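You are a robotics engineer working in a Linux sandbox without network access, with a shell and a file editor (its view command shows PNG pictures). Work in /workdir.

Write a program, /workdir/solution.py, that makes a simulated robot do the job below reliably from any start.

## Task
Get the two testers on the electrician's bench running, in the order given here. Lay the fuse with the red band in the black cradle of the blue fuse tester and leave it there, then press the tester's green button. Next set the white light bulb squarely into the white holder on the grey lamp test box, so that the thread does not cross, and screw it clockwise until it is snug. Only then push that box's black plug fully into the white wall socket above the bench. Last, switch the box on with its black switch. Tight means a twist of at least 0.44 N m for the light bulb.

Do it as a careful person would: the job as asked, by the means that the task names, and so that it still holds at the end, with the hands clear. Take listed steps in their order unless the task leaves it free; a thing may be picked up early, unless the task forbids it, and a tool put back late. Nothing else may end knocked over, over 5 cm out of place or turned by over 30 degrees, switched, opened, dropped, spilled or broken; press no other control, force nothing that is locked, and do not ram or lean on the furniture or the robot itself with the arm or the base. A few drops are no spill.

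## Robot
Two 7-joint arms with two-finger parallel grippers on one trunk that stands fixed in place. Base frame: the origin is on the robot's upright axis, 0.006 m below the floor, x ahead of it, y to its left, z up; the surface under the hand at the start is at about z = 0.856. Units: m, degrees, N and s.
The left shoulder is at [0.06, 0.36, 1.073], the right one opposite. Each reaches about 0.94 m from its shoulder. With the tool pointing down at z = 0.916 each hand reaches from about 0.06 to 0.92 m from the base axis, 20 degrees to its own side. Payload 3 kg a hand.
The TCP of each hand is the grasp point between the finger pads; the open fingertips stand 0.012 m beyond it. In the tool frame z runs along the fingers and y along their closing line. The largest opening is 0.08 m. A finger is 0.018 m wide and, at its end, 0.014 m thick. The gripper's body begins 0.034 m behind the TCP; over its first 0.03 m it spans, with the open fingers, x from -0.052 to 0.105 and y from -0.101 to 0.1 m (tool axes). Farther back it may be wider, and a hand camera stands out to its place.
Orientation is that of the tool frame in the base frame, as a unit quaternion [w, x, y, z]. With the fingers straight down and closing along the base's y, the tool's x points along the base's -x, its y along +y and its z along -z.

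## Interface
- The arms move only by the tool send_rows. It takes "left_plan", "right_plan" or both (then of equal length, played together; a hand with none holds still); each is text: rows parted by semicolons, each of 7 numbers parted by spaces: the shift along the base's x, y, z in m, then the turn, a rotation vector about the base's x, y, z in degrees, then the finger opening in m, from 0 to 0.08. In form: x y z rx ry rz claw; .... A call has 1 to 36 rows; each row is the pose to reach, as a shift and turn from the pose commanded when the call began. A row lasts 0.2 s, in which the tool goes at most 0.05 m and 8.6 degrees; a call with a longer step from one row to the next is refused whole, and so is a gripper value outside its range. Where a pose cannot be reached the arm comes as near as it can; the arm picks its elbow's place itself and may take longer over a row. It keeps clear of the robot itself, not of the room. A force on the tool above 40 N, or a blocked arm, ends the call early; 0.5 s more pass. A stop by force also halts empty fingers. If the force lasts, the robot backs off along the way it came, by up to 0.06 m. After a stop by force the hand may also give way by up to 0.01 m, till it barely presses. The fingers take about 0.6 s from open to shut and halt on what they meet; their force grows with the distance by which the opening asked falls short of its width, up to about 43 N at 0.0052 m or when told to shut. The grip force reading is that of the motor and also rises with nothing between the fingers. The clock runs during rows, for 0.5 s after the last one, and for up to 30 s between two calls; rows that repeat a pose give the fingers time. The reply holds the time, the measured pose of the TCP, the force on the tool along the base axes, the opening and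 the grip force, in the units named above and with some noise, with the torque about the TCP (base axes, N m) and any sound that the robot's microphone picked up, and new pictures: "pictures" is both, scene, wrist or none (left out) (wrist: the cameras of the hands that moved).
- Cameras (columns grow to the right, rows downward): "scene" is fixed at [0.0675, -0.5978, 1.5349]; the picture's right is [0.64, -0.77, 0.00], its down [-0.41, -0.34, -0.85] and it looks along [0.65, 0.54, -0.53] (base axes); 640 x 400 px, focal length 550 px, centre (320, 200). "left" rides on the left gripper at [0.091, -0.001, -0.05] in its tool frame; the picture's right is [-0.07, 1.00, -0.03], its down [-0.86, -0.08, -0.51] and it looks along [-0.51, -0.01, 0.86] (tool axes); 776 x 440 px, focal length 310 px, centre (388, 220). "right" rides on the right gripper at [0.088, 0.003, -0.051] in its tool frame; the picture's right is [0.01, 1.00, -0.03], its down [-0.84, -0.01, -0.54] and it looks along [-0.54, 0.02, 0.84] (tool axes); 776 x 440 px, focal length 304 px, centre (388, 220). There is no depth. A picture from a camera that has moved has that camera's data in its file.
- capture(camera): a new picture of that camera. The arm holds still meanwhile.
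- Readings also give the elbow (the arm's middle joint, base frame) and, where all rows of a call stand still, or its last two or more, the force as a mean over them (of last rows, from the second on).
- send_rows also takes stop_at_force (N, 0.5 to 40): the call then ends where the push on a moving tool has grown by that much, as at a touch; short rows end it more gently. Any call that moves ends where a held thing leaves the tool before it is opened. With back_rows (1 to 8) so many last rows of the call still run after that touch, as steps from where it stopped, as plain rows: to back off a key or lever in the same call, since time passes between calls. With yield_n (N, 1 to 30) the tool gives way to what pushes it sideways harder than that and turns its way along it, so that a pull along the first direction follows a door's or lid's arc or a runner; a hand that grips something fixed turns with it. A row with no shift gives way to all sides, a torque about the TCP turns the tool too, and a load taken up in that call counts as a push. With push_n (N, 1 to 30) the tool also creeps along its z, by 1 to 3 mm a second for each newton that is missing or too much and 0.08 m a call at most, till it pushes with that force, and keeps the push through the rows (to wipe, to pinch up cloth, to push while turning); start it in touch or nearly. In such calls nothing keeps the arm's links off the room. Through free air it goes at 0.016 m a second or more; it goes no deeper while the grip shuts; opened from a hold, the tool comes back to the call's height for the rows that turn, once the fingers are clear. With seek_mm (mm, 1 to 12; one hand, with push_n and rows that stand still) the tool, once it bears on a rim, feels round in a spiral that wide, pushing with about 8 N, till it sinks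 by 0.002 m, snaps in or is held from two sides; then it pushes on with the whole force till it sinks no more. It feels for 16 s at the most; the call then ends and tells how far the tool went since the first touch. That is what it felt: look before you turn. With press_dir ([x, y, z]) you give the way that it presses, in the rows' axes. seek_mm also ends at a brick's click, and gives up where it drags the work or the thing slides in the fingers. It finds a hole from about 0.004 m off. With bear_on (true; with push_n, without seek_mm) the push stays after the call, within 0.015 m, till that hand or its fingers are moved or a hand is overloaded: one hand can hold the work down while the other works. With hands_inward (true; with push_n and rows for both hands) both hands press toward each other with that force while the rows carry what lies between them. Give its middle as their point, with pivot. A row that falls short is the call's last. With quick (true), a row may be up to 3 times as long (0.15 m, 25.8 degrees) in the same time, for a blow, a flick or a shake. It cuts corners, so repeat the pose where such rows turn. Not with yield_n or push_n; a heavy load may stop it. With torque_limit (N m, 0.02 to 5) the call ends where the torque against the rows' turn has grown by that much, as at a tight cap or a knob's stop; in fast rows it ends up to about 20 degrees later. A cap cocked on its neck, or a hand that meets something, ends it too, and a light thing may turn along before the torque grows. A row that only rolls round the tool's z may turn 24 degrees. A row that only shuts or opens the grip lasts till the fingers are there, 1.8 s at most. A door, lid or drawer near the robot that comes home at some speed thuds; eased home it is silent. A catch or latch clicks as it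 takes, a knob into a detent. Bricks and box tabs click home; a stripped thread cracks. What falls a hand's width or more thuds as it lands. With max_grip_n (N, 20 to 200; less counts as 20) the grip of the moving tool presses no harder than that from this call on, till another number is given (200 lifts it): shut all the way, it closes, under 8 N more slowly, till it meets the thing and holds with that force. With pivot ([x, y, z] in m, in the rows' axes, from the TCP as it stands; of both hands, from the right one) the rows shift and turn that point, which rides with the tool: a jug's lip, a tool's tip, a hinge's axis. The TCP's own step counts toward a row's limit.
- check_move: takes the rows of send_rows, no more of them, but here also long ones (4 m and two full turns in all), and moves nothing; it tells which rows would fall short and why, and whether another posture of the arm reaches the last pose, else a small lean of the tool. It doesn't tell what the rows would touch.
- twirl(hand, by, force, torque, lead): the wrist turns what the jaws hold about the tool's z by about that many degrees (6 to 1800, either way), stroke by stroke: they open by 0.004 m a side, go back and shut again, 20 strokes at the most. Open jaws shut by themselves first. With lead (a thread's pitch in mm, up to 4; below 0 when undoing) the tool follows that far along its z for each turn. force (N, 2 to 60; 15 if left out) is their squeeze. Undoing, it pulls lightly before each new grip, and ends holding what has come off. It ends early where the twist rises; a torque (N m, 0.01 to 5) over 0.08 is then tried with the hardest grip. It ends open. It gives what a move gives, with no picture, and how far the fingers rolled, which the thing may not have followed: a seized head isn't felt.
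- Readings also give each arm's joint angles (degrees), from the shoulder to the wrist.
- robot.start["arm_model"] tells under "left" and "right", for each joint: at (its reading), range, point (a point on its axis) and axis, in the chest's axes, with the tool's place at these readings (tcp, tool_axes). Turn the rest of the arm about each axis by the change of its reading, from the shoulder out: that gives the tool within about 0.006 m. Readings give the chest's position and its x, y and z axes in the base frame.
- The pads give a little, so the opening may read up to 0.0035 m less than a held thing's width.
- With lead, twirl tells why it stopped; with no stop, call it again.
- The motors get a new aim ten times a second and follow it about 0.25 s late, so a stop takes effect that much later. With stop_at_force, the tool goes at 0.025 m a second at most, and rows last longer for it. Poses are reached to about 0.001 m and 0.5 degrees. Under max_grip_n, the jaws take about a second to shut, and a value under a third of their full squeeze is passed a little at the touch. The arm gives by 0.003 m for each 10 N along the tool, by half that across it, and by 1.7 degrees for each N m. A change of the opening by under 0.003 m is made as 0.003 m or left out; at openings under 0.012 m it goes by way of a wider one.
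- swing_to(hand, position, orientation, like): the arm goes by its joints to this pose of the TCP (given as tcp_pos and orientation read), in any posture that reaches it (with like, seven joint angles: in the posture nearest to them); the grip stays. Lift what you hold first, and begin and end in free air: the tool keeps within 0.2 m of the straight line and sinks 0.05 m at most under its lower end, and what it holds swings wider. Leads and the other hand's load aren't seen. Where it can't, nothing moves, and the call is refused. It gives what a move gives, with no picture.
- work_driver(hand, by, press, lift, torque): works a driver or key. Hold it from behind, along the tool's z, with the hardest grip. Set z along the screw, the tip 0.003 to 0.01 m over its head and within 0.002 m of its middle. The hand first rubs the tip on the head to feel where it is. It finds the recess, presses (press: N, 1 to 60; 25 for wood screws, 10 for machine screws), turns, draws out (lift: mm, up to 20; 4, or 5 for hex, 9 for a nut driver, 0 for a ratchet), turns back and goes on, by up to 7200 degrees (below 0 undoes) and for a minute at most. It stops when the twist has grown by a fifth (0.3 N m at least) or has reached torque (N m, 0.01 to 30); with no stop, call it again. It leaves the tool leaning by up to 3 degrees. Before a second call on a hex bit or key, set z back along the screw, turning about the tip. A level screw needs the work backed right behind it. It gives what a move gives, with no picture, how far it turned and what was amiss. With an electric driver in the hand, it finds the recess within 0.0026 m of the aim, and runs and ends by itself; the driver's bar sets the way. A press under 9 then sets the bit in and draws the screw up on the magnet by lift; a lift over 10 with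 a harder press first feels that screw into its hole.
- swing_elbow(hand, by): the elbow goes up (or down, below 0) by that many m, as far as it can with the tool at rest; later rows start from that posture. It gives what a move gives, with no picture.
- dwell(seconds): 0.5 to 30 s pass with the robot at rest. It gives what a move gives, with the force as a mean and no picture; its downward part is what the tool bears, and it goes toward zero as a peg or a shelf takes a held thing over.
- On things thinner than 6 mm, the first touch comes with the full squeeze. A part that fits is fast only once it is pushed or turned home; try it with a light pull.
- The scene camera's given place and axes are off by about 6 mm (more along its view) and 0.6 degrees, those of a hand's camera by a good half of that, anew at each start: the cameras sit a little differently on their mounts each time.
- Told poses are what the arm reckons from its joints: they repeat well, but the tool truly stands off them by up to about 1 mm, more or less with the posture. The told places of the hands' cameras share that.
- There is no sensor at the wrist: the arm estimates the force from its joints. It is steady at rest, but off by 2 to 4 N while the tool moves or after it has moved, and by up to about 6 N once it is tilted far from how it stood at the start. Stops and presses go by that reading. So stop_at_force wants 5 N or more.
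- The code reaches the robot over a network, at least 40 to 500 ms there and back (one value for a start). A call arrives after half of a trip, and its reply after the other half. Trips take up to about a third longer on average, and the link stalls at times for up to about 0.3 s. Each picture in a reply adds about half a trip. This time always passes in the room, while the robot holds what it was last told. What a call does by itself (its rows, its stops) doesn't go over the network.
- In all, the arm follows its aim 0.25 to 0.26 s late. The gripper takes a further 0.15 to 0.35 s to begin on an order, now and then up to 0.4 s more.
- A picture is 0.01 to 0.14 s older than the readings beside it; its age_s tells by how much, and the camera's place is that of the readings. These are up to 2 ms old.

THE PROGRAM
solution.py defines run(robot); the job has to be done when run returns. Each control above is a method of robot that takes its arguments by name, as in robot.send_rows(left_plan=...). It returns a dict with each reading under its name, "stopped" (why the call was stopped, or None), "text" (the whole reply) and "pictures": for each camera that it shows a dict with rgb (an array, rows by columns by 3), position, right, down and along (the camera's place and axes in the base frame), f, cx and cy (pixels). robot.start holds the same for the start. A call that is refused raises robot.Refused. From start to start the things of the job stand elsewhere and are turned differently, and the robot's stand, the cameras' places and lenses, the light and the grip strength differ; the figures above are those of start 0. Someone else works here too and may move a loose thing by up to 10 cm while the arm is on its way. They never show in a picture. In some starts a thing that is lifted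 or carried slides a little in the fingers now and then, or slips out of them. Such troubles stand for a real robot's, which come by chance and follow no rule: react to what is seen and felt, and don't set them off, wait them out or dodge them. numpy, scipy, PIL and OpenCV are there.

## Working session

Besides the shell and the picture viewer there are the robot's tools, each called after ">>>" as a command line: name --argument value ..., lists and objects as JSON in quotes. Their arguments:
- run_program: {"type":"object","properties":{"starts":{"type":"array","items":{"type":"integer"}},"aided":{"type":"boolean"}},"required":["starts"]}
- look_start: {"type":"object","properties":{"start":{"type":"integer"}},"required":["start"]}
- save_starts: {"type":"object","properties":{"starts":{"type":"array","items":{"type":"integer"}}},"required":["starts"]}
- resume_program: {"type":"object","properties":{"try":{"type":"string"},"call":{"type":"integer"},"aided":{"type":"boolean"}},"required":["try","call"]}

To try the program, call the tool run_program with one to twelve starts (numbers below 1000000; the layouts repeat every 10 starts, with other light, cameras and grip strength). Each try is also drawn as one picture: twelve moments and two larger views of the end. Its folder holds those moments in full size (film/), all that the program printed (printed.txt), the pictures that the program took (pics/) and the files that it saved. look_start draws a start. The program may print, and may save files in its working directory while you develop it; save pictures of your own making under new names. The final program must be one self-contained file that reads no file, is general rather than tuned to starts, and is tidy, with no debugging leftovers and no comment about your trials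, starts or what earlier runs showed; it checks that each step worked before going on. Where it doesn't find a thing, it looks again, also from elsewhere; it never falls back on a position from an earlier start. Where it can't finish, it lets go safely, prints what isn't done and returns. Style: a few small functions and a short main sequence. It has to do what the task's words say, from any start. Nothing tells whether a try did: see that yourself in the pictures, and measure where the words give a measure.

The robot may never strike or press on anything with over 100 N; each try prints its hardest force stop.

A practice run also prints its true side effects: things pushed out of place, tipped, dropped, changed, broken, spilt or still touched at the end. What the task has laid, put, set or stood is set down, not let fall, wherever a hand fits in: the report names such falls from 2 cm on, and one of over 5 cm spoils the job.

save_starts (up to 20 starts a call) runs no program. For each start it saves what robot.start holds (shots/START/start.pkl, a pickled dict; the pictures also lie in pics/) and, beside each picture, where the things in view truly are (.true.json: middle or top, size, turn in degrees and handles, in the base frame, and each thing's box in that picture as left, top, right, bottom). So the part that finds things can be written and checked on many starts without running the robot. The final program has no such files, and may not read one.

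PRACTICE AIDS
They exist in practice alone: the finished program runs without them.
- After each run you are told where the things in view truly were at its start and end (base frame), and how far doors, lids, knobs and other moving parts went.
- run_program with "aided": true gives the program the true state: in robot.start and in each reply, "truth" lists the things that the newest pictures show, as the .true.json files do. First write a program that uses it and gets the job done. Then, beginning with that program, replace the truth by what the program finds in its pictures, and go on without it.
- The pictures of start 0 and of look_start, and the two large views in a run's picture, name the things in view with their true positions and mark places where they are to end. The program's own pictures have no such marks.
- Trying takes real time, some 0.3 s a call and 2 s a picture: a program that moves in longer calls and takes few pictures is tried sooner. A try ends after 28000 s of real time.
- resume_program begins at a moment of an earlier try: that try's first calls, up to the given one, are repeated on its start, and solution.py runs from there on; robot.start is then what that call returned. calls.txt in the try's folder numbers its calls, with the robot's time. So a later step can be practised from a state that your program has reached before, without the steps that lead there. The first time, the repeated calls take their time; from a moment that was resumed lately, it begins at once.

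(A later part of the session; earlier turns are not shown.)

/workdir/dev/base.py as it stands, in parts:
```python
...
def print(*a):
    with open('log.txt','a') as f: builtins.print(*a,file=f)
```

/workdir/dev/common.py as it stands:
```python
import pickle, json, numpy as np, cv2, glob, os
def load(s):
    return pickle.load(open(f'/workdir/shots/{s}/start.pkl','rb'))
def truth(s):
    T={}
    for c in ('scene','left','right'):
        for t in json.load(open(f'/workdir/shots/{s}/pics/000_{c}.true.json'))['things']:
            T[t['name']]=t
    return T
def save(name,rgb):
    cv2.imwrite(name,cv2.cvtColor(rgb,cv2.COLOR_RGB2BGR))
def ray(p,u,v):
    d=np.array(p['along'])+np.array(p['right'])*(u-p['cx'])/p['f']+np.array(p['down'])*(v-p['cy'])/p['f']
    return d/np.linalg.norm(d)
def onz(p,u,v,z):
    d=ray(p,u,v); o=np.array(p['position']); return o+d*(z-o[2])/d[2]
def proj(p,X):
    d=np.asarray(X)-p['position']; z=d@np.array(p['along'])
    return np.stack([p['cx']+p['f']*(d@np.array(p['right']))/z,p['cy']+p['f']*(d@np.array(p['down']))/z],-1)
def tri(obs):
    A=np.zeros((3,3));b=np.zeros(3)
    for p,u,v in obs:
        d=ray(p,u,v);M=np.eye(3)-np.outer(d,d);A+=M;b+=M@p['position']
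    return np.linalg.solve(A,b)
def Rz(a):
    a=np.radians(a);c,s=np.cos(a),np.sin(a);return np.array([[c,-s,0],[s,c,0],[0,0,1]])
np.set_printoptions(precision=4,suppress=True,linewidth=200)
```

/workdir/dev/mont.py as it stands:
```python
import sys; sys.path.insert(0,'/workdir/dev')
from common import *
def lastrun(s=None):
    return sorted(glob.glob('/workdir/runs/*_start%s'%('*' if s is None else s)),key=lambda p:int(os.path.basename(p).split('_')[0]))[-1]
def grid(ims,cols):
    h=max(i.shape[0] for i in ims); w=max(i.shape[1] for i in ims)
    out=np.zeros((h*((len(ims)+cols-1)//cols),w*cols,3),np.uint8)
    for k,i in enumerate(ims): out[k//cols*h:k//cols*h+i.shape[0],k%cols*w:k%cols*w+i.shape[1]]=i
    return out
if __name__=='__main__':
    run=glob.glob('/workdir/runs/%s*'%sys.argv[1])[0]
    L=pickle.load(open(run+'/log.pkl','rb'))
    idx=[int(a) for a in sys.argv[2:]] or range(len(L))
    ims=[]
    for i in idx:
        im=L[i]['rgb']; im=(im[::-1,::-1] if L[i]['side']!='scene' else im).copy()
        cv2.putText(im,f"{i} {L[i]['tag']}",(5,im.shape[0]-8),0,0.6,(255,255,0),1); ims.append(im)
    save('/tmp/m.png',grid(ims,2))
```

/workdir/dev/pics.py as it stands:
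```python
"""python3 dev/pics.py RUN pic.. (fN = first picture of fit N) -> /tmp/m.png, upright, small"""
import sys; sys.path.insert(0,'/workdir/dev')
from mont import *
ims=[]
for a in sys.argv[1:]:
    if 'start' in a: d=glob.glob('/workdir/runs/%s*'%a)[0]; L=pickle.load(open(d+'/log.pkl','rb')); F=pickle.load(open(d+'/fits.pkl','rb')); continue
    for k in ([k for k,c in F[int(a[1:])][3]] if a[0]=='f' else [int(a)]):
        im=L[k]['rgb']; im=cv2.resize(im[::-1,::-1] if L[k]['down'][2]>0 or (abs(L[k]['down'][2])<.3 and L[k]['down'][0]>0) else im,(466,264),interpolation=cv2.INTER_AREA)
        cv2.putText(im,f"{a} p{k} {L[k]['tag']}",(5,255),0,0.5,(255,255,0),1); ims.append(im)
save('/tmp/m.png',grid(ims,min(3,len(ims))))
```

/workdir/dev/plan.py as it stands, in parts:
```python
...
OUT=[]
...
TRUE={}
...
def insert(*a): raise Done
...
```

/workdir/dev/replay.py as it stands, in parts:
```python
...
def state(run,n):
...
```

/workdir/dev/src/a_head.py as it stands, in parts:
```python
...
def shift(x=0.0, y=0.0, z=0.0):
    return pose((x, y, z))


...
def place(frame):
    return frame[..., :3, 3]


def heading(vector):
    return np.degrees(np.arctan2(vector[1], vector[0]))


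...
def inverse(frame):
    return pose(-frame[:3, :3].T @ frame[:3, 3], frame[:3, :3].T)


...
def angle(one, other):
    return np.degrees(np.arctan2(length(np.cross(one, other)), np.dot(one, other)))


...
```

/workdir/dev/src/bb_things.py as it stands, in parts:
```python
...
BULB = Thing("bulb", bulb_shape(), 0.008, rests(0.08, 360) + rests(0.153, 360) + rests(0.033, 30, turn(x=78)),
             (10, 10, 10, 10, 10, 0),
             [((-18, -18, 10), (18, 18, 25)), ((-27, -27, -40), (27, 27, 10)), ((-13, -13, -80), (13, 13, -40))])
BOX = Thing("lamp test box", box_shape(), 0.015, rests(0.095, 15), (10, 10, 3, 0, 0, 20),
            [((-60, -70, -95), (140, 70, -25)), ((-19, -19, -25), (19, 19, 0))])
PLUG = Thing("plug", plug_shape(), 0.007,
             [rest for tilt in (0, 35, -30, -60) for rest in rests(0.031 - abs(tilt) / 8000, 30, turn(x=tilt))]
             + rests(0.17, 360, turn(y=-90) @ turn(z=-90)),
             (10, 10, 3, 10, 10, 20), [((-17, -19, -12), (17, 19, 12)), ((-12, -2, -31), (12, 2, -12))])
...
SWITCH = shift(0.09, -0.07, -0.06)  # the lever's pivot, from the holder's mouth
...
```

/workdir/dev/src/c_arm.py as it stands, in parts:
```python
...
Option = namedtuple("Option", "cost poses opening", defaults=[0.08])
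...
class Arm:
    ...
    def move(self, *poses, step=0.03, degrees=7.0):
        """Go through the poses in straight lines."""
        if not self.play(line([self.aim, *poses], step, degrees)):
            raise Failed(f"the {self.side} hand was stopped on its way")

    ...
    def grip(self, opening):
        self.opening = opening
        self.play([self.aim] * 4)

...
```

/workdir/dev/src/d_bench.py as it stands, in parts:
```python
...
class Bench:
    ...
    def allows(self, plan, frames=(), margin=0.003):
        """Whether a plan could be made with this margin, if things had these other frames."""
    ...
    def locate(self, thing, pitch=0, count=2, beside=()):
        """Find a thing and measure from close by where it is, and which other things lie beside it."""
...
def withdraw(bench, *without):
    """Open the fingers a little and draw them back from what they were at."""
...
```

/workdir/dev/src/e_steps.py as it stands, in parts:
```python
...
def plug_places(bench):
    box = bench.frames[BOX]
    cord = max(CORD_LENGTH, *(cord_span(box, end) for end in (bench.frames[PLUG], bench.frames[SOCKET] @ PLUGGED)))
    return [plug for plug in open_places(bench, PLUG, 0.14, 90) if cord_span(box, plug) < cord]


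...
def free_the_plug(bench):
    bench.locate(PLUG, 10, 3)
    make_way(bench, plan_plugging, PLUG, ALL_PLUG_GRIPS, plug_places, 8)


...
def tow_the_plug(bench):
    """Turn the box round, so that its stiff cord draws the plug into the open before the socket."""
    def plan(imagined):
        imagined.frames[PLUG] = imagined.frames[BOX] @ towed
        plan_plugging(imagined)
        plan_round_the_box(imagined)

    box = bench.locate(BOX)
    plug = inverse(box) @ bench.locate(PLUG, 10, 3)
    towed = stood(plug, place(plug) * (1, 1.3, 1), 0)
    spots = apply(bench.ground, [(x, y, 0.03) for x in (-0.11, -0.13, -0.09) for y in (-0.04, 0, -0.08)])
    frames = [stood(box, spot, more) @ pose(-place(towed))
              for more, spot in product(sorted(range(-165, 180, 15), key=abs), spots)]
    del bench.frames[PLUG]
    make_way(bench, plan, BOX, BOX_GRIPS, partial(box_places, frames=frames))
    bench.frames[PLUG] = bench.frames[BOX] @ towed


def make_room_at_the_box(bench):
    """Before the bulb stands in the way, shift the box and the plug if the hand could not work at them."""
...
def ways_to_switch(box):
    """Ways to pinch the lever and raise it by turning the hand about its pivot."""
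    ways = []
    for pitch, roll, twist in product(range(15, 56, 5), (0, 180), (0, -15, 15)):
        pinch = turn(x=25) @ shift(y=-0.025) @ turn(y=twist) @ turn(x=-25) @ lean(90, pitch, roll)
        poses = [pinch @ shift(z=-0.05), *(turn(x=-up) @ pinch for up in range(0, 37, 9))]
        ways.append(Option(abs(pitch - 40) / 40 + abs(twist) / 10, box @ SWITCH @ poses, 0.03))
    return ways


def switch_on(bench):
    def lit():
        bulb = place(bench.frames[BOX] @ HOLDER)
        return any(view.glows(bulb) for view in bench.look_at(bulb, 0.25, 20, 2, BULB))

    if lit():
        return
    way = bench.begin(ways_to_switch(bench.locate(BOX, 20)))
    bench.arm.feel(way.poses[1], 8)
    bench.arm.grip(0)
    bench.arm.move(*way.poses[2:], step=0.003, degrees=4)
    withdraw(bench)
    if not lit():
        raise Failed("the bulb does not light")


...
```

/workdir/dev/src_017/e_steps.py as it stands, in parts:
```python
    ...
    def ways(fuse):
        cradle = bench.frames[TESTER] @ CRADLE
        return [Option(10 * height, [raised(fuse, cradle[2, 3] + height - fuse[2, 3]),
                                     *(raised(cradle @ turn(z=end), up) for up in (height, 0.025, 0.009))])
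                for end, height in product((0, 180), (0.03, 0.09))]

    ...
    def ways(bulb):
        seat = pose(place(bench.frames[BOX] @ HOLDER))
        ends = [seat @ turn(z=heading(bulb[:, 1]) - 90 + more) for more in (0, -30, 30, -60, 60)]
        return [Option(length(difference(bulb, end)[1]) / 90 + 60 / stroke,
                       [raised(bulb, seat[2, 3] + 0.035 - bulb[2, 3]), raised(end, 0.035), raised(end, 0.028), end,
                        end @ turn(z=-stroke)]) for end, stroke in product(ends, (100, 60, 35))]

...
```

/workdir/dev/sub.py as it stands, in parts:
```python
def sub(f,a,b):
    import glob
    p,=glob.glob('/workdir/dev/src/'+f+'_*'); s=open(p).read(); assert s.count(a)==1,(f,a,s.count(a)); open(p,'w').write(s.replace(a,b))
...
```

```bash
cd /workdir && cat dev/lg dev/tr.py dev/dbg.py dev/dbg2.py; ls -d runs/027* tries/027* 2>/dev/null; ls
```

```text
#!/bin/bash
# usage: [A=from-pattern] dev/lg RUNPREFIX [grep pattern]
for d in /workdir/runs/$1*; do echo "=== ${d##*/}"; sed -n "/${A:-.}/,\$p" $d/log.txt | grep -E "${2:-^[^.]}" | sed 's/ q \[[^]]*\]//; s/send_rows //; s/  */ /g; s/lamp test //; s/stopped in row.*//; s/stop_at_//; s/head //g; s/ lean /\//g; s/ xz /\//g; s/\[ /[/g; s/ \]/]/g' | cut -c1-${W:-150}; done
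"""python3 dev/tr.py RUNPREFIX : changes of the true bulb / box / switch state over the calls"""
import pickle,sys,glob
for d in sorted(glob.glob('/workdir/runs/%s*'%sys.argv[1])):
    L=pickle.load(open(d+'/log.pkl','rb')); print(d.split('/')[-1])
    for n,f in (('light bulb',lambda b:'%.0f z%.4f'%(b['yaw'],b['centre'][2])),('lamp test box',lambda x:'%.0f (%.3f %.3f)'%(x['yaw'],*x['centre'][:2]))):
        o=[]
        for p in L:
            if n in p['truth'] and (not o or o[-1][1]!=f(p['truth'][n])): o.append((p['tag'].split()[0],f(p['truth'][n])))
        print('  ',n[-4:],*('[%s] %s'%e for e in o))

# ---- debug hooks (development only)
import pickle, builtins, time
np.set_printoptions(precision=4,suppress=True,linewidth=200)
LOG=[]; TRUTH={}
def log(*a):
    with open('log.txt','a') as f: builtins.print(*a,file=f)
class Spy:
    def __init__(s,robot):
        s.r=robot; s.start=robot.start; s.Refused=robot.Refused; s.n=0; s.last=robot.start; s.tag=''
        s.truth(robot.start)
        if 'arm_model' not in s.start: s.start['arm_model']=pickle.load(open('/workdir/shots/0/start.pkl','rb'))['arm_model']
        for c,p in robot.start.get('pictures',{}).items(): s.keep(c,p)
    def truth(s,r):
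        for t in r.get('truth') or []: TRUTH[t['name']]=t
    def keep(s,c,p):
        e=dict(p); e.update(side=c,tag=f'{s.n} {s.tag}',truth=dict(TRUTH),reply={k:v for k,v in s.last.items() if k not in('pictures','truth','text')}); LOG.append(e)
    def __getattr__(s,name):
        def call(**kw):
            s.n+=1
            try: r=getattr(s.r,name)(**kw)
            except s.Refused as e: log(s.n,name,'REFUSED',e,kw if name!='send_rows' else ''); raise
            s.truth(r)
            if 't' in r: s.last=r
            for c,p in r.get('pictures',{}).items(): s.keep(c,p); log(f'.{s.n} picture {len(LOG)-1}')
            if 't' in r:
                side=kw.get('hand') or ('left' if 'left_plan' in kw else 'right')
                q=np.array(r[side+'_joint angles'])
                lim={k:v for k,v in kw.items() if k not in('left_plan','right_plan','hand','position','orientation','like')}
                log(('!' if r['stopped'] or r.get('heard') else '.')+str(s.n),name,side[0],'t',r['t'],r[side+'_tcp_pos'],'F',r[side+'_contact_force'],'M',r[side+'_moment'],'w',r[side+'_gripper_width'],'q',q.round().astype(int).tolist(),
                    'dq %.1f'%np.abs(q-kw['like']).max() if 'like' in kw else '',lim or '',r.get('heard',''),(r['stopped'] or '')[:130])
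            return r
        return call
_run=run
def run(robot):
    global SPY
    SPY=Spy(robot); t=time.process_time()
    try: _run(SPY)
    finally:
        pickle.dump(LOG,open('log.pkl','wb')); log('cpu',round(time.process_time()-t),'pictures',len(LOG))

# ---- more debug hooks: errors against the truth
def _true(name):
    T=TRUTH
    try:
        if name.endswith(' fuse'): t=T[name]; return np.array(t['centre']),t
        if name=='fuse tester': t=T['fuse cradle']; return apply(pose(t['top'])@turn(z=t['yaw']+90),(.085,-.046,.008)),t
        if name=='bulb': t=T['light bulb']; return np.array(t['centre']),t
        if name=='lamp test box': t=T['lamp test box']; return apply(pose(t['centre'])@turn(z=t['yaw']),(-.04,0,.0475)),t
        if name=='plug': t=T['lamp test box plug']; return np.array(t['centre']),t
        if name=='wall socket': t=T['lamp test box socket']; return apply(pose(t['centre'])@turn(z=t['yaw']+90),(-.011,0,0)),t
    except KeyError: pass
    return None,None
def _err(thing,F):
    p,t=_true(thing.name); c=apply(F,{'bulb':(0,0,-.0265),'plug':(0,0,-.0095)}.get(thing.name,(0,0,0)))
    s='yaw %.0f tilt %.1f'%(heading(F[:,0]),angle(F[:3,2],(0,0,1)))
    return f'{c.round(3)} {s}' if p is None else f'err {((c-p)*1000).round(1)} {s} (true {t["yaw"]:.0f} {t.get("tilt")})'
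FITS=[]; _last=[None]
def _wrap(owner,name,after=None,before=None):
    f=owner[name] if isinstance(owner,dict) else getattr(owner,name)
    def g(*a,**k):
        if before: before(*a,**k)
        r=f(*a,**k)
        if after: after(r,*a,**k)
        return r
    g.__name__=f.__name__; g.__doc__=f.__doc__
    if isinstance(owner,dict): owner[name]=g
    else: setattr(owner,name,g)
_G=globals()
def _m(): m=_last[0]; return 'sup %.2f ev %.0f'%(m.support,m.evidence)
def _note(kind,thing,F,n=1):
    FITS.append((kind,thing.name,F,[(len(LOG)-n+i,_cams[len(LOG)-n+i]) for i in range(n)])); log(f'#{len(FITS)-1} [{SPY.n}]',kind,thing.name,_m(),_err(thing,F))
_cams={}
def _tool(T): return 'head %.0f lean %.0f xz %.1f'%(heading(T[:,2]) if T[2,2]>-.999 else heading(-T[:,0]),angle(T[:3,2],(0,0,-1)),T[2,0])
_wrap(Arm,'picture',lambda v,a:_cams.__setitem__(len(LOG)-1,v.camera))
_wrap(Shape,'fit',lambda r,*a,**k:_last.__setitem__(0,r))
_wrap(_G,'best_of',lambda r,*a:_last.__setitem__(0,r))
_wrap(Arm,'calibrate',lambda r,a:log('# calib',a.side,_m(),(place(a.mount_error)*1000).round(1)))
_wrap(Thing,'fit',lambda r,t,v,g:_note('fit',t,r.frame,len(v)))
_confirm=Bench.confirm
def _c(b,t,v):
    try: return _confirm(b,t,v)
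    finally: _note('confirm',t,_last[0].frame)
Bench.confirm=_c
_grip=[None]
def _held(r,arm):
    t,grip=arm.load[0],_grip[0]; _last[0]=r[0]
    _note('held',t,_last[0].frame); mv,sp=difference(inverse(grip),inverse(arm.tool)@_last[0].frame); log('#    slide',(mv*1000).round(1),sp.round(1),'w',arm.width)
_wrap(_G,'check_load',_held,lambda arm:_grip.__setitem__(0,arm.load[1]))
_wrap(_G,'twist',lambda r,*a:log('# twisted %.0f'%r))
def _glow(r,v,m):
    l=v.sample(v.project(m+lathe([(0.014,-0.005),(0.014,0.012)]))[None])[0]@LIGHT; l=l[np.isfinite(l)]; log('# glows',r,len(l),'%.2f %.3f'%(l.mean(),l.std()/l.mean()))
_wrap(View,'glows',_glow)
def _chosen(r,arm,options,blocks,*a,**k):
    o=r[0]
    if len(o.poses)>1 and 'patience' not in k: log('# chose of',len(options),'cost %.1f'%o.cost,_tool(o.poses[1]),'->',_tool(o.poses[-1]),'gap %.0f'%(1000*hand_clearance(line([o.poses[0],*o.poses]),o.opening,blocks)),'open %.3f'%o.opening)
_wrap(Arm,'choose',_chosen)
for _n in ('find_the_bench','lay_the_fuse','press_the_button','fit_the_bulb','make_room_at_the_box','set_down','plug_in','switch_on'):
    if _n in _G: _wrap(_G,_n,before=lambda *a,_n=_n,**k:(log('##',_n,'call',SPY.n,'cpu %.0f'%time.process_time()),setattr(SPY,'tag',_n)))
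STEPS=[_G[s.__name__] for s in STEPS]
_quiet=[0]
_wrap(Bench,'allows',lambda r,*a:(_quiet.__setitem__(0,0),log('. allows',r)),lambda *a:_quiet.__setitem__(0,1))
_wrap(Failed,'__init__',before=lambda s,*a:_quiet[0] or log('#! FAILED',*a))
_run2=run
def run(robot):
    try: _run2(robot)
    finally: pickle.dump(FITS,open('fits.pkl','wb'))
runs/027_start3
runs/027_start8
dev
pics
runs
shots
solution.py
start0
```

```bash
cd /workdir && grep -n "click\|thud\|snap\|glows" runs/027_start3/log.txt | cut -c1-200; sed -n '/## switch_on call 323/,$p' runs/027_start3/log.txt | sed 's/ q \[[^]]*\]//' | grep -v swing_to | cut -c1-170; python3 dev/pics.py 027_start3 f6 f7 f8 f9 f10 f11
```

```text
459:!303 send_rows r t 604.7 [0.7398, -0.6566, 1.0248] F [-5.9, 1.9, 2.2] M [0.61, -0.31, -0.73] w 0.0354 q [-63, 34, 38, 111, 147, 55, 3]  {'stop_at_force': 36} snap stopped in row 20 (right hand): t
492:# glows False 48 2.05 0.131
493:# glows False 48 2.14 0.293
512:!350 send_rows r t 693.3 [0.6231, -0.5838, 0.8949] F [1.0, -1.5, -0.7] M [0.07, 0.08, -0.23] w 0.0287 q [-4, 24, -20, 115, 25, 44, 78]   click 
525:# glows False 48 2.75 0.135
526:# glows False 48 2.91 0.122
537:# glows False 48 2.81 0.141
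538:# glows False 48 2.78 0.103
570:# glows False 48 3.02 0.019
571:# glows True 48 3.11 0.001
## switch_on call 323 cpu 98
.328 picture 48
.333 picture 49
# glows False 48 2.05 0.131
# glows False 48 2.14 0.293
.337 picture 50
.341 picture 51
#29 [341] fit lamp test box sup 0.51 ev 89 err [-0.9  0.5  0.7] yaw -28 tilt 0.0 (true -28 0)
# chose of 54 cost 0.1 head 62 lean 45 xz 0.7 -> head 62 lean 9 xz 0.2 gap 17 open 0.030
.346 send_rows r t 680.8 [0.6067, -0.613, 0.9151] F [-0.2, 0.3, -0.1] M [0.01, -0.06, -0.44] w 0.0299    
.347 send_rows r t 686.6 [0.6233, -0.5819, 0.8794] F [-0.7, -1.0, -1.0] M [0.07, -0.19, -0.26] w 0.0299  {'stop_at_force': 8}  
.348 send_rows r t 688.4 [0.6232, -0.5821, 0.8795] F [-0.8, -1.4, -0.5] M [0.08, -0.18, -0.3] w 0.0128    
.349 send_rows r t 691.5 [0.6229, -0.5839, 0.8943] F [0.4, -2.3, -4.0] M [-0.08, 0.17, -0.19] w 0.0128    
!350 send_rows r t 693.3 [0.6231, -0.5838, 0.8949] F [1.0, -1.5, -0.7] M [0.07, 0.08, -0.23] w 0.0287   click 
.351 send_rows r t 694.2 [0.6205, -0.5882, 0.9044] F [0.6, 0.1, -0.4] M [-0.1, 0.17, -0.21] w 0.0287    
.357 send_rows r t 707.6 [0.5168, -0.4385, 1.1717] F [0.5, -2.3, -1.4] M [0.4, 0.04, -0.03] w 0.08    
.358 picture 52
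.362 picture 53
# glows False 48 2.75 0.135
# glows False 48 2.91 0.122
#! FAILED the bulb does not light
## switch_on call 362 cpu 103
.366 picture 54
.370 picture 55
# glows False 48 2.81 0.141
# glows False 48 2.78 0.103
.374 picture 56
.379 picture 57
#30 [379] fit lamp test box sup 0.52 ev 93 err [-1.6  0.2  0.5] yaw -36 tilt 0.0 (true -36 0)
# chose of 54 cost 0.1 head 54 lean 45 xz 0.7 -> head 54 lean 9 xz 0.2 gap 16 open 0.030
.384 send_rows r t 747.7 [0.5738, -0.5994, 0.9146] F [0.6, -1.3, 0.2] M [-0.06, 0.12, -0.21] w 0.0299    
.385 send_rows r t 753.5 [0.594, -0.5708, 0.8794] F [-0.4, -1.1, 0.0] M [0.22, -0.22, -0.12] w 0.0299  {'stop_at_force': 8}  
.386 send_rows r t 755.4 [0.594, -0.5709, 0.8794] F [-0.5, -1.0, 0.1] M [0.22, -0.22, -0.11] w 0.0    
.387 send_rows r t 758.4 [0.5938, -0.5727, 0.8931] F [0.1, -1.6, -5.0] M [0.07, 0.07, -0.42] w 0.0    
.388 send_rows r t 760.7 [0.5935, -0.5728, 0.8933] F [-0.3, -1.7, -0.3] M [0.08, 0.18, -0.26] w 0.0159    
.389 send_rows r t 762.1 [0.5863, -0.5817, 0.9436] F [0.0, -2.0, 0.6] M [0.34, 0.05, -0.31] w 0.0159    
.394 send_rows r t 772.4 [0.5036, -0.4241, 1.1715] F [0.0, -1.7, 0.0] M [0.23, 0.04, -0.1] w 0.0795    
.395 picture 58
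.399 picture 59
# glows False 48 3.02 0.019
# glows True 48 3.11 0.001
cpu 105 pictures 60
```

View /tmp/m.png

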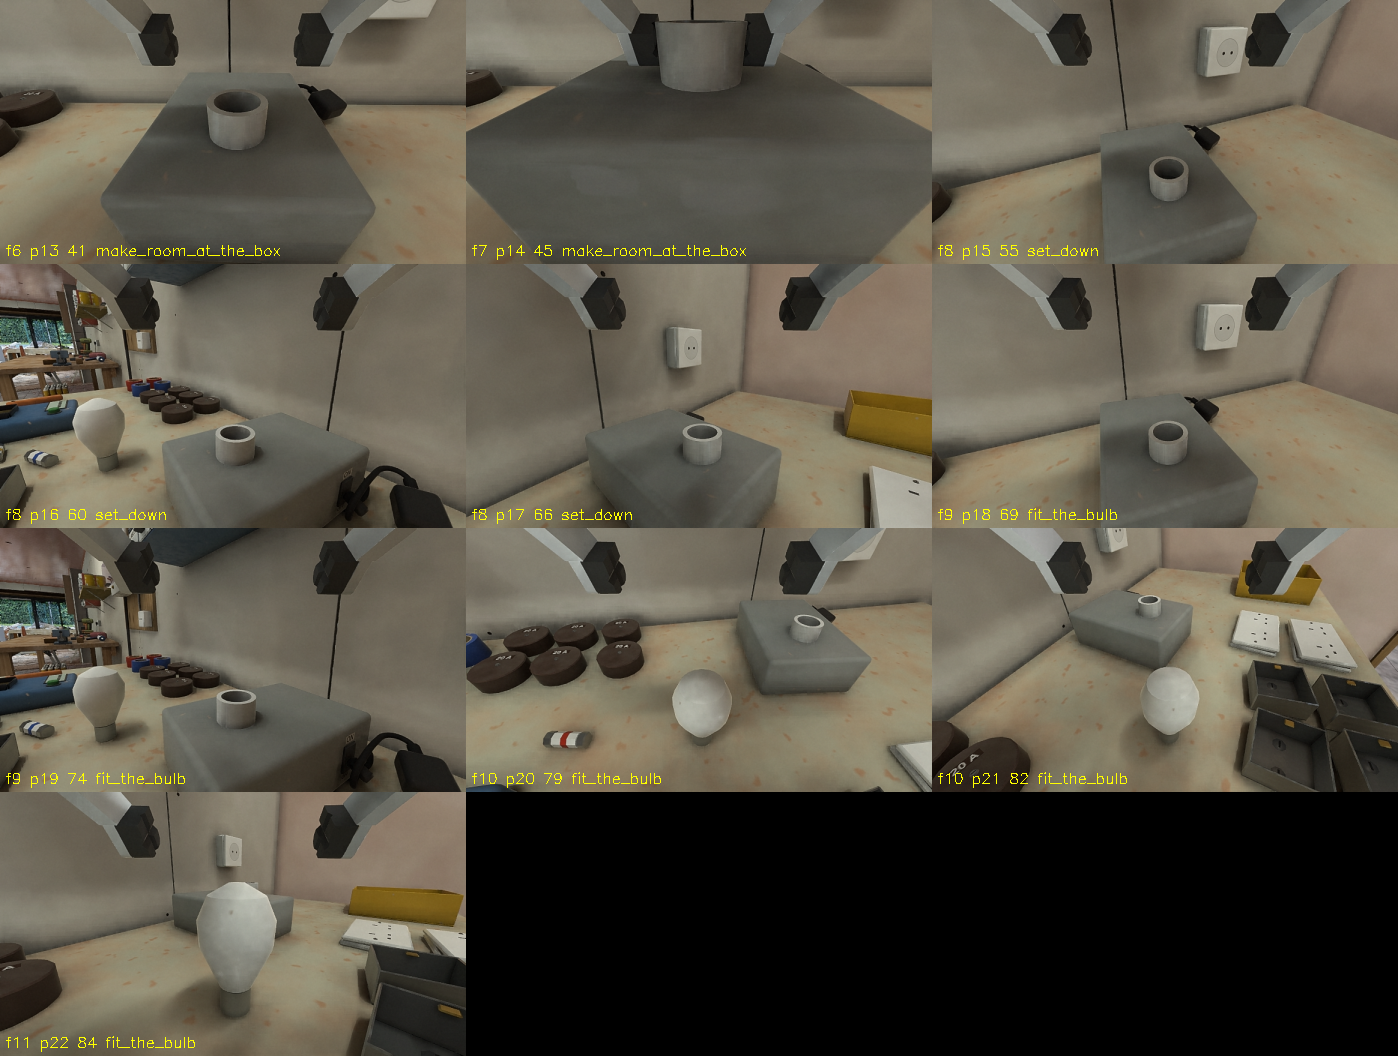

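```bash
cd /workdir && cat dev/pics.py; python3 dev/pics.py 027_start3 48 49 50 51 52 53 56 57 58; sed -n '/^.345 /,/^.358 /p' runs/027_start3/log.txt | cut -c1-190
```

```text
"""python3 dev/pics.py RUN pic.. (fN = first picture of fit N) -> /tmp/m.png, upright, small"""
import sys; sys.path.insert(0,'/workdir/dev')
from mont import *
ims=[]
for a in sys.argv[1:]:
    if 'start' in a: d=glob.glob('/workdir/runs/%s*'%a)[0]; L=pickle.load(open(d+'/log.pkl','rb')); F=pickle.load(open(d+'/fits.pkl','rb')); continue
    for k in ([k for k,c in F[int(a[1:])][3]] if a[0]=='f' else [int(a)]):
        im=L[k]['rgb']; im=cv2.resize(im[::-1,::-1] if L[k]['down'][2]>0 or (abs(L[k]['down'][2])<.3 and L[k]['down'][0]>0) else im,(466,264),interpolation=cv2.INTER_AREA)
        cv2.putText(im,f"{a} p{k} {L[k]['tag']}",(5,255),0,0.5,(255,255,0),1); ims.append(im)
save('/tmp/m.png',grid(ims,min(3,len(ims))))
.345 swing_to r t 678.5 [0.6068, -0.6129, 0.9153] F [-0.3, 0.6, 0.2] M [-0.05, -0.06, -0.46] w 0.0795 q [-26, 26, -10, 110, 56, 66, 48] dq 1.1   
.346 send_rows r t 680.8 [0.6067, -0.613, 0.9151] F [-0.2, 0.3, -0.1] M [0.01, -0.06, -0.44] w 0.0299 q [-26, 26, -10, 110, 56, 66, 48]    
.347 send_rows r t 686.6 [0.6233, -0.5819, 0.8794] F [-0.7, -1.0, -1.0] M [0.07, -0.19, -0.26] w 0.0299 q [-24, 29, -8, 111, 59, 61, 47]  {'stop_at_force': 8}  
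.348 send_rows r t 688.4 [0.6232, -0.5821, 0.8795] F [-0.8, -1.4, -0.5] M [0.08, -0.18, -0.3] w 0.0128 q [-24, 29, -8, 111, 59, 61, 47]    
.349 send_rows r t 691.5 [0.6229, -0.5839, 0.8943] F [0.4, -2.3, -4.0] M [-0.08, 0.17, -0.19] w 0.0128 q [-4, 24, -20, 115, 25, 44, 78]    
!350 send_rows r t 693.3 [0.6231, -0.5838, 0.8949] F [1.0, -1.5, -0.7] M [0.07, 0.08, -0.23] w 0.0287 q [-4, 24, -20, 115, 25, 44, 78]   click 
.351 send_rows r t 694.2 [0.6205, -0.5882, 0.9044] F [0.6, 0.1, -0.4] M [-0.1, 0.17, -0.21] w 0.0287 q [-4, 23, -21, 115, 24, 45, 78]    
.352 swing_to r t 698.0 [0.5769, -0.5761, 0.9093] F [0.2, -1.3, -0.7] M [0.04, 0.16, -0.44] w 0.0287 q [-36, 19, 10, 117, 13, 54, 89] dq 1.7   
.353 swing_to r t 699.7 [0.5355, -0.5828, 0.9589] F [0.3, -1.1, -0.4] M [-0.1, 0.12, -0.29] w 0.0287 q [-68, 15, 41, 120, 3, 62, 100] dq 3.9   
.354 swing_to r t 701.9 [0.3756, -0.5823, 1.1819] F [0.5, -0.7, -0.9] M [0.03, 0.09, -0.27] w 0.0287 q [-46, -33, 6, 135, 12, 77, 79] dq 0.9   
.355 swing_to r t 703.5 [0.4502, -0.5296, 1.1739] F [0.5, -1.3, -0.8] M [0.2, 0.1, -0.19] w 0.0287 q [-26, -31, 1, 137, 4, 64, 44] dq 0.2   
.356 swing_to r t 705.2 [0.5167, -0.4384, 1.172] F [0.0, -2.2, -1.6] M [0.38, -0.05, 0.01] w 0.0287 q [-6, -29, -3, 139, -5, 50, 9] dq 0.2   
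.357 send_rows r t 707.6 [0.5168, -0.4385, 1.1717] F [0.5, -2.3, -1.4] M [0.4, 0.04, -0.03] w 0.08 q [-6, -29, -3, 139, -5, 50, 9]    
.358 picture 52
```

View /tmp/m.png

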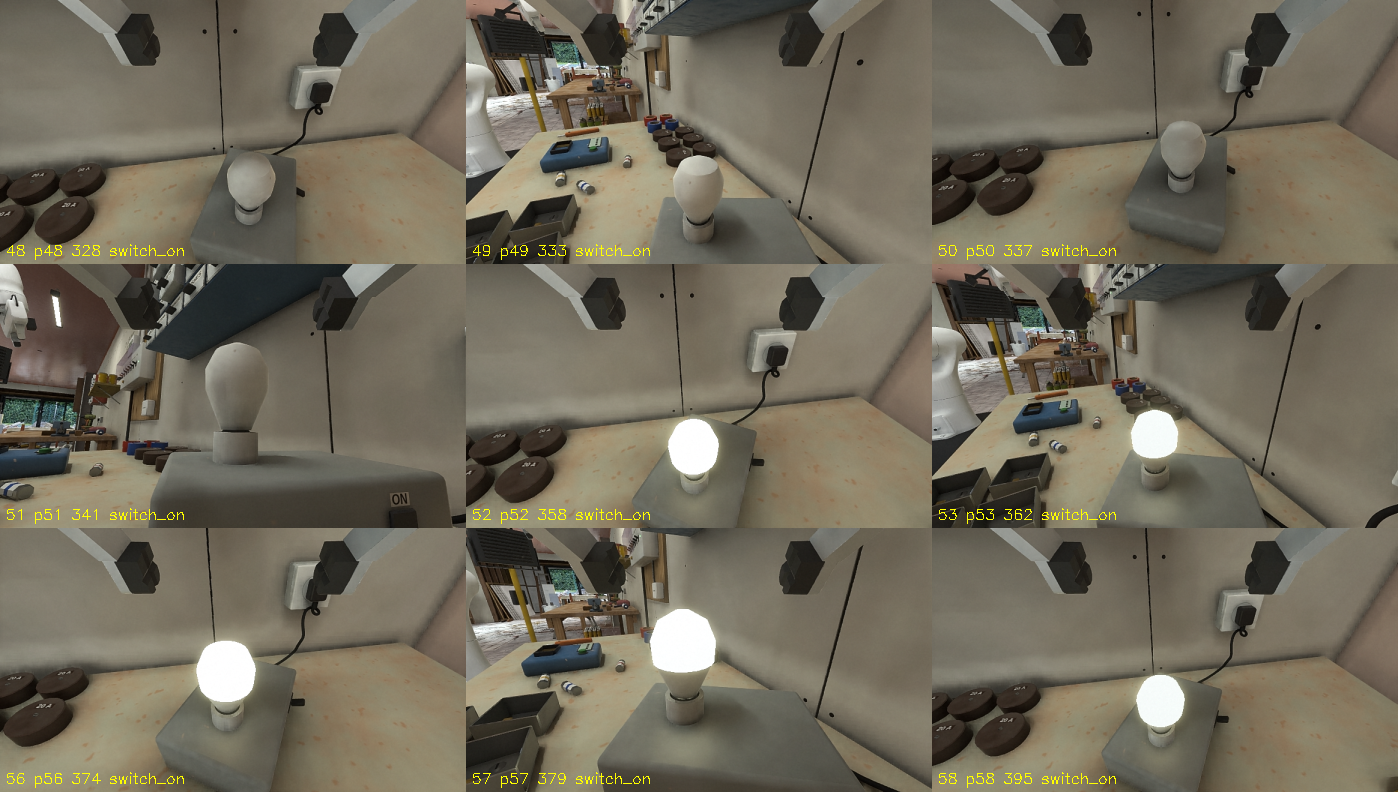

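```bash
cd /workdir && cat dev/replay.py dev/plan.py dev/pp dev/sub.py; python3 dev/pics.py 027_start8 f12 f22 f30
```

```text
"""bench state of a run at a fit index, and reasons why options fail"""
import sys; sys.path.insert(0,'/workdir/dev')
import plan
from plan import *
from collections import Counter
def state(run,n):
    d=glob.glob('/workdir/runs/%s*'%run)[0]; F=pickle.load(open(d+'/fits.pkl','rb')); L=pickle.load(open(d+'/log.pkl','rb'))
    TH={t.name:t for t in vars(plan).values() if isinstance(t,Thing)}; b=Bench(Fake())
    for kind,name,fr,V in F[:n+1]:
        if kind=='fit' and 'yellow' not in name and 'blue' not in name: b.frames[TH[name]]=fr
        if kind=='fit' and name=='wall socket': b.ground=raised(fr,-.17)
    r=L[V[-1][0]]['reply']
    for a in(b.arm,b.idle): a.read(r,UPRIGHT)
    TRUE.update(b.frames); return b,F
def names(blocks):
    return [([k for k,c in FURNITURE.items() if np.allclose(c[0],lo)]+[t.name for t in TRUE for c in t.bulk if np.allclose(MM*np.array(c[0]),lo)]+['robot'])[0] for f,lo,hi in blocks]
def reasons(arm,O,blocks,here=False,top=12):
    ex={}; N=names(blocks)
    for o in O:
        path=line([arm.tool if here else o.poses[0],*o.poses]); g=hand_clearance(o.poses,o.opening,blocks)
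        if g>-.005: g=hand_clearance(path,o.opening,blocks)
        if g<-.005 and not here: continue
        key='%s>%s'%(plan._tool(o.poses[1]),plan._tool(o.poses[-1]))
        if g<.003: k='hand %s %.0f'%(N[np.argmin([hand_clearance(path,o.opening,[b]) for b in blocks])],g*1000)
        else:
            S,ok=arm.chain.solve(o.poses[0],SEED_POSTURES); S=[arm.joints] if here else S[ok]
            for n in range(2,len(o.poses)+1):
                P=arm.chain.follow(line([path[0],*o.poses[:n]]),S) if len(S) else []
                if not len(P): break
            if not len(P): k='lost%d'%(n-1) if len(S) else 'unreach'
            else:
                c=np.array([[clearance(arm.chain.limbs(p),[b]) for b in blocks] for p in P]); i=c.min(1).argmax()
                k='%s %d/%d limb %s %.0f gap %.0f'%('OK' if c[i].min()>.005 else 'no',(c.min(1)>.005).sum(),len(P),N[c[i].argmin()],c[i].min()*1000,g*1000)
        ex.setdefault(key,Counter())[k]+=1
    for k,v in sorted(ex.items(),key=lambda e:-sum(s[:2] in('OK','no') for s in e[1]))[:top]: print(' ',k,dict(v.most_common(5)))
"""offline planner test: python3 dev/plan.py STEP[,STEP] START|rN ...   (kinematic fake robot, true frames)"""
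import sys,time; sys.path.insert(0,'/workdir/dev')
import os; os.environ['OMP_NUM_THREADS']=os.environ['OPENBLAS_NUM_THREADS']='1'
from common import *
for _f in ('a','b','bb','c','d','e'): exec(open(glob.glob('/workdir/dev/src/%s_*'%_f)[0]).read())
def layouts():
    if os.path.exists('/workdir/dev/layouts.pkl'): return pickle.load(open('/workdir/dev/layouts.pkl','rb'))
    out={}
    for d in glob.glob('/workdir/runs/015*'):
        T=pickle.load(open(d+'/log.pkl','rb'))[-1]['truth']; t=T['lamp test box socket']
        G=pose(t['centre'])@turn(z=t['yaw']+90)@shift(-.011,0,-.17); z=G[2,3]; F={}
        t=T['red fuse']; F['FUSE']=pose(t['centre'])@turn(z=t['yaw'])
        for c in('blue','yellow'): t=T[c+' fuse']; F[c.upper()+'_FUSE']=pose(t['centre'])@turn(z=t['yaw'])
        t=T['fuse cradle']; F['TESTER']=pose(t['top'])@turn(z=t['yaw']+90)@shift(.085,-.046,.008)
        t=T['light bulb']; F['BULB']=shift(*t['centre'][:2],z+.08)
        t=T['lamp test box']; F['BOX']=pose(t['centre'])@turn(z=t['yaw'])@shift(-.04,0,.0475)
        t=T['lamp test box plug']; F['PLUG']=pose(t['centre'])@turn(z=t['yaw'])@shift(z=.0095)
        out[int(d.split('start')[1])%10]={k:inverse(G)@v for k,v in F.items()}
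    pickle.dump(out,open('/workdir/dev/layouts.pkl','wb')); return out
LAY=layouts()
def case(name):
    if name[0]!='r':
        t=truth(name)['lamp test box socket']; F=dict(LAY[int(name)%10])
        return pose(t['centre'])@turn(z=t['yaw']+90)@shift(-.011,0,-.17),F
    r=np.random.default_rng(int(name[1:])); u=r.uniform; yaw=u(-7,7)
    G=shift(u(.79,.92)+yaw*.008,u(-.47,-.36)+yaw*.016,u(.84,.865))@turn(z=yaw); F=dict(LAY[r.integers(10)])
    while True:
        B=shift(u(-.21,-.07),u(.03,.33),.095)@turn(z=u(-180,180) if os.environ.get('ANY') else u(-185,15))@shift(-.04); c=apply(B,lattice((-.06,-.07,0),(.14,.07,0)))
        if c[:,0].max()>.035 or c[:,0].min()<-.315 or c[:,1].max()>.44: continue
        bl=[(B,*MM*np.array(BOX.bulk[0]))]; ex=apply(B,(.14,0,-.064))
        P=shift(u(-.24,-.02) if u()<.5 else u(-.045,-.02),u(-.2,.3),.031)@turn(z=u(-180,180))@turn(x=r.choice([0,0,u(-20,20)]))
        if clearance(balls([place(P)]),bl)<.045 or not .08<length(place(P)-ex)<.32: continue
        U=shift(u(-.3,-.05),u(-.1,.45),.08)
        if clearance(balls([place(U)-(0,0,.03)]),bl)<.06 or length(place(U-P)[:2])<.09: continue
        F.update(BOX=B,PLUG=P,BULB=U); return G,F
class Fake:
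    class Refused(Exception): pass
    def __init__(s):
        s.start=load(0); s.r={k:v for k,v in s.start.items() if k!='pictures'}; s.n=0
        s.ch={d:Chain(s.start['arm_model'][d],pose(s.start['chest position'])) for d in('left','right')}; s.cmd={d:s.ch[d].forward([np.radians(s.r[d+'_joint angles'])])[7,0] for d in s.ch}
        for d in s.ch: s.put(d,np.radians(s.r[d+'_joint angles']))
        s.start=dict(s.r)
    def put(s,d,q,stopped=None):
        T=s.ch[d].forward([q])[7,0]; x,y,z,w=Rotation.from_matrix(T[:3,:3]).as_quat(); s.n+=1
        s.r.update({d+'_joint angles':np.degrees(q),d+'_tcp_pos':place(T),d+'_orientation':[w,x,y,z],'stopped':stopped,'heard':'click snap'}); return s.r
    def swing_to(s,hand,position,orientation,like): s.cmd[hand]=s.ch[hand].forward([np.radians(like)])[7,0]; return s.put(hand,np.radians(like))
    def send_rows(s,**k):
        d='left' if 'left_plan' in k else 'right'; q=np.radians(s.r[d+'_joint angles']); C=s.cmd[d]
        for row in k[d+'_plan'].split(';'):
            v=np.array(row.split(),float); s.cmd[d]=pose(place(C)+v[:3],(turn(*v[3:6])@C)[:3,:3]); (n,),ok=s.ch[d].solve(s.cmd[d],q[None])
            if not ok.all(): say('SHORT')
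            else: q=n
        s.r[d+'_gripper_width']=v[6] or s.w
        return s.put(d,q)
class Done(Exception): pass
OUT=[]
def say(*a): OUT.append(' '.join(map(str,a)))
class V:
    def __init__(s,arm): s.camera=arm.tool@pose(CAMERA)
    def glows(s,m): return any("o30" in o for o in OUT)
Arm.look=lambda a:V(a)
def _tool(T): return '%.0f/%.0f/%+.1f'%(heading(T[:,2]) if T[2,2]>-.999 else heading(-T[:,0]),angle(T[:3,2],(0,0,-1)),T[2,0])
_choose=Arm.choose
def choose(arm,options,blocks,*a,**k):
    t=time.time(); o,q=_choose(arm,options,blocks,*a,**k)
    if len(o.poses)>1 and not k.get('from_here') and 'patience' not in k: say('[c%.1f %s>%s gap%.0f o%.0f n%d %.0fs]'%(o.cost,_tool(o.poses[1]),_tool(o.poses[-1]),1000*hand_clearance(line([o.poses[0],*o.poses]),o.opening,blocks),1000*o.opening,len(o.poses),time.time()-t)); LAST.append((arm,o,q,blocks))
    return o,q
Arm.choose=choose; LAST=[]
TRUE={}
def _fit(thing,views,guesses): return Match(100,.9,TRUE[thing])
Thing.fit=_fit; Thing.guesses=lambda t,*a:[TRUE[t]]
Bench.confirm=lambda b,t,v:b.frames[t]
def check_load(arm): return Match(99,1,arm.tool@inverse(arm.load[1])),None
def insert(*a): raise Done
_let=let_go
def let_go(bench):
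    arm=bench.arm; t=arm.load[0]; F=arm.tool@inverse(arm.load[1]); F[2,3]=bench.ground[2,3]+t.rests[0][0]; arm.move(F@arm.load[1])
    if t is BOX and length(place(F-TRUE[t]))>.06: R=inverse(TRUE[t])@TRUE[PLUG]; R[1,3]*=1.2; TRUE[PLUG]=F@R
    TRUE[t]=F; F=inverse(bench.ground)@F; say('put',t.name,place(F)[:2].round(2),'%.0f'%heading(F[:,0])); _let(bench)
def everything(b):
    make_room_at_the_box(b); r=b.arm.robot
    for f,w,t,F in((fit_the_bulb,.057,BULB,TRUE[BOX]@HOLDER),(plug_in,.04,PLUG,TRUE[SOCKET]@PLUGGED)):
        r.w=w
        try: f(b)
        except Done: b.arm.load=None; withdraw(b,t); TRUE[t]=b.frames[t]=F
    r.w=.013; switch_on(b)
def test(name,step):
    G,F=case(name); robot=Fake(); b=Bench(robot); b.ground=G; OUT.clear(); LAST.clear()
    TRUE.update({globals()[k]:G@v for k,v in F.items()}); TRUE[SOCKET]=G@shift(z=.17)
    if step in('plug','switch'): TRUE[BULB]=TRUE[BOX]@HOLDER
    if step=='switch': TRUE[PLUG]=TRUE[SOCKET]@PLUGGED
    r=np.random.default_rng(abs(int(name.lstrip('r'))))
    if step=='lying': h,t=BULB.rests[1+r.integers(12)]; TRUE[BULB]=raised(pose(place(TRUE[BULB])),h-.08)@t
    if step.startswith('moved'):
        r=np.random.default_rng([int(name.lstrip('r')),int(step[5:])]); step='fuse'; b.frames=dict(TRUE); bl=b.blocks(FUSE,'bench')
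        while True:
            M=pose(apply(turn(z=r.uniform(0,360)),(r.uniform(.04,.1),0,0)))@TRUE[FUSE]@turn(z=r.uniform(-40,40))
            if clearance(balls(apply(M,lattice((-.025,-.009,0),(.025,.009,0),.01))),bl)>.008 and (inverse(G)@M)[0,3]>-.56: break
        TRUE[FUSE]=M; M=inverse(G)@M; say('fuse',place(M)[:2].round(3),'%.0f'%heading(M[:,0]))
    b.frames=dict(TRUE); robot.w=dict(fuse=.0155,bulb=.057,lying=.057,plug=.04,switch=.013,button=0,room=.04,all=.04)[step]
    for a in(b.arm,b.idle): a.move(rest_pose(a))
    if step=='button': b.use('left')
    f=dict(fuse=lay_the_fuse,button=press_the_button,bulb=fit_the_bulb,lying=fit_the_bulb,plug=plug_in,switch=switch_on,room=make_room_at_the_box,all=everything)[step]
    def g(b):
        try: f(b)
        except Failed as e: say('FAILED:',e); raise
    t=time.time()
    try: ok=not persist(g,b,int(os.environ.get('A',1)))
    except Done: ok=True
    d=lambda k:'%s(%.2f,%.2f,%.0f)'%(k.lower(),*place(F[k])[:2],heading(F[k][:,0]))
    print('ok ' if ok else 'BAD',name,step,*(map(d,('BOX','PLUG','BULB')) if not ok or os.environ.get('V') else ()),*OUT,'calls',robot.n,'%.0fs'%(time.time()-t),flush=True); return b
if __name__=='__main__':
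    for step in sys.argv[1].split(','):
        for n in sys.argv[2:]: test(n,step)
#!/bin/bash
# usage: dev/pp STEPS cases...   (offline planner on two cores)
s=$1; shift; printf '%s\n' "$@" | timeout ${T:-560} xargs -P2 -n1 python3 /workdir/dev/plan.py $s 2>&1 | grep -v "^ \|^Trace"
def sub(f,a,b):
    import glob
    p,=glob.glob('/workdir/dev/src/'+f+'_*'); s=open(p).read(); assert s.count(a)==1,(f,a,s.count(a)); open(p,'w').write(s.replace(a,b))
def redef(f,name,text):
    """replace a top-level def or a method (text given with its indentation)"""
    import glob,re
    p,=glob.glob('/workdir/dev/src/'+f+'_*'); s=open(p).read()
    m,=re.finditer(r'^( *)def %s\('%name,s,re.M); ind=len(m.group(1))
    e=re.compile(r'\n+(?= {0,%d}\S)|\n*\Z'%ind).search(s,m.end())
    open(p,'w').write(s[:m.start()]+text.strip('\n')+s[e.start():] if text else s[:m.start()]+s[e.end():])
```

View /tmp/m.png

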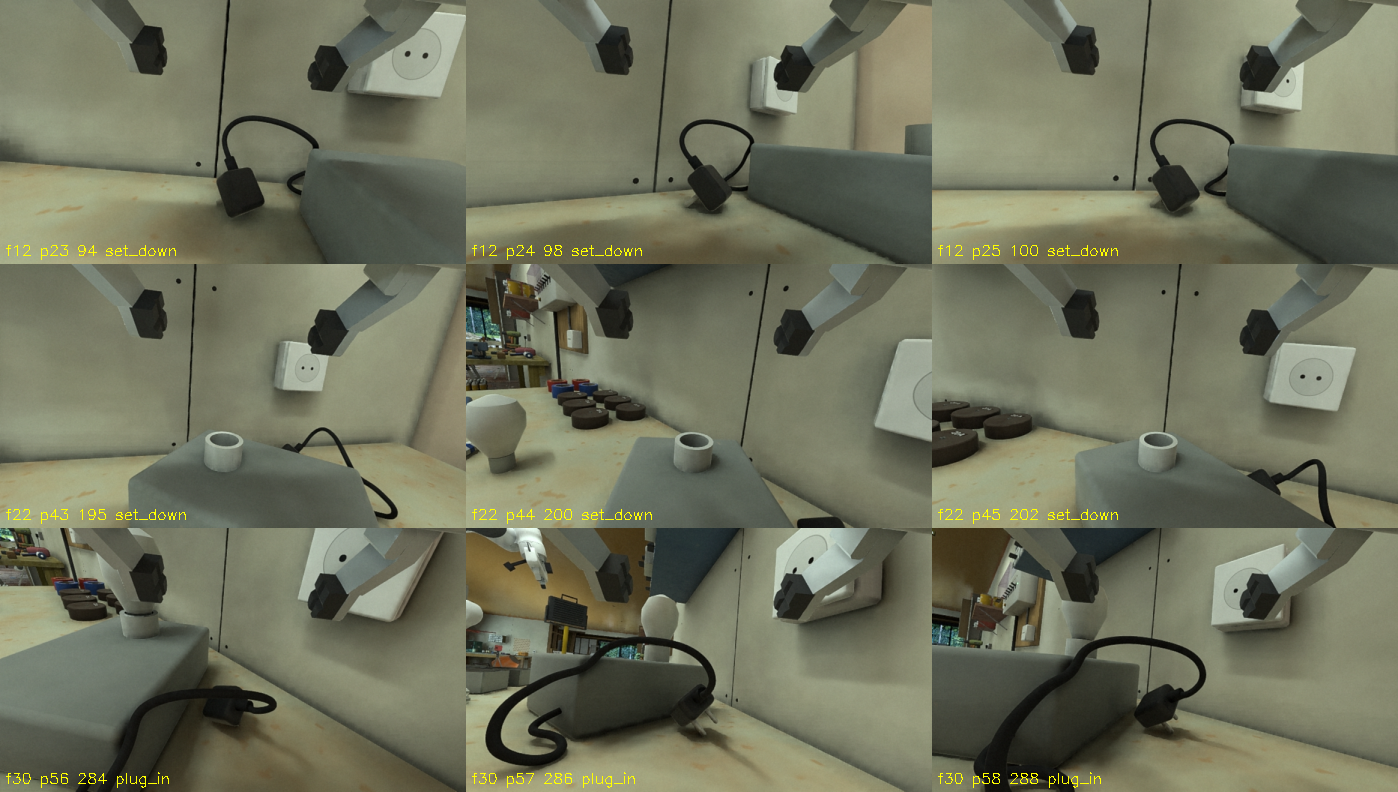

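```bash
cd /workdir && cp -r dev/src dev/src_027 && python3 - <<'E'
import sys; sys.path.insert(0,'dev')
from sub import *
sub('e',"""    bench.frames[PLUG] = bench.frames[BOX] @ towed

""","""    bench.frames[PLUG] = bench.frames[BOX] @ towed
    bench.locate(PLUG, 10, 3)

""")
sub('e',"""        ways.append(Option(abs(pitch - 40) / 40 + abs(twist) / 10, box @ SWITCH @ poses, 0.03))""",
"""        poses.append(shift(y=-0.04, z=0.01) @ poses[-1])
        ways.append(Option(abs(pitch - 40) / 40 + abs(twist) / 10, box @ SWITCH @ poses, 0.03))""")
sub('e',"""    bench.arm.move(*way.poses[2:], step=0.003, degrees=4)
    withdraw(bench)
""","""    bench.arm.move(*way.poses[2:-1], step=0.003, degrees=4)
    bench.arm.grip(way.opening)
    bench.arm.move(way.poses[-1], step=0.01)
""")
E
cat > /tmp/r8.py <<'E'
import sys; sys.path.insert(0,'/workdir/dev')
from replay import *
import plan
b,F=state('027_start8',30); G=inverse(b.ground)
def show(n,f): f=G@f; print(n,place(f).round(3),'yaw %.0f tilt %.0f top->%.0f'%(heading(f[:,0]),angle(f[:3,2],(0,0,1)),heading(f[:,2])))
for i in (12,16,22,30): show(F[i][1],F[i][2])
b.frames[BOX]=F[22][2]; b.frames[BULB]=F[24][2]; TRUE.update(b.frames); b.arm.robot.w=.036
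print(place(inverse(b.frames[BOX])@b.frames[PLUG]))
print(b.allows(plan_plugging),b.allows(plan_round_the_box))
P=plug_places(b); print(len(P))
t=time.time()
try: free_the_plug(b)
except Failed as e: print(e)
print(OUT,time.time()-t)
E
python3 /tmp/r8.py
```

```text
plug [-0.039  0.172  0.023] yaw 125 tilt 44 top->-143
plug [-0.04   0.173  0.023] yaw 127 tilt 44 top->-140
lamp test box [-0.112  0.174  0.095] yaw -130 tilt 0 top->0
plug [-0.085  0.049  0.027] yaw 25 tilt 47 top->154
[ 0.0781  0.1008 -0.0679]
False False
142
the right hand finds no clear way
[] 10.779400825500488
```

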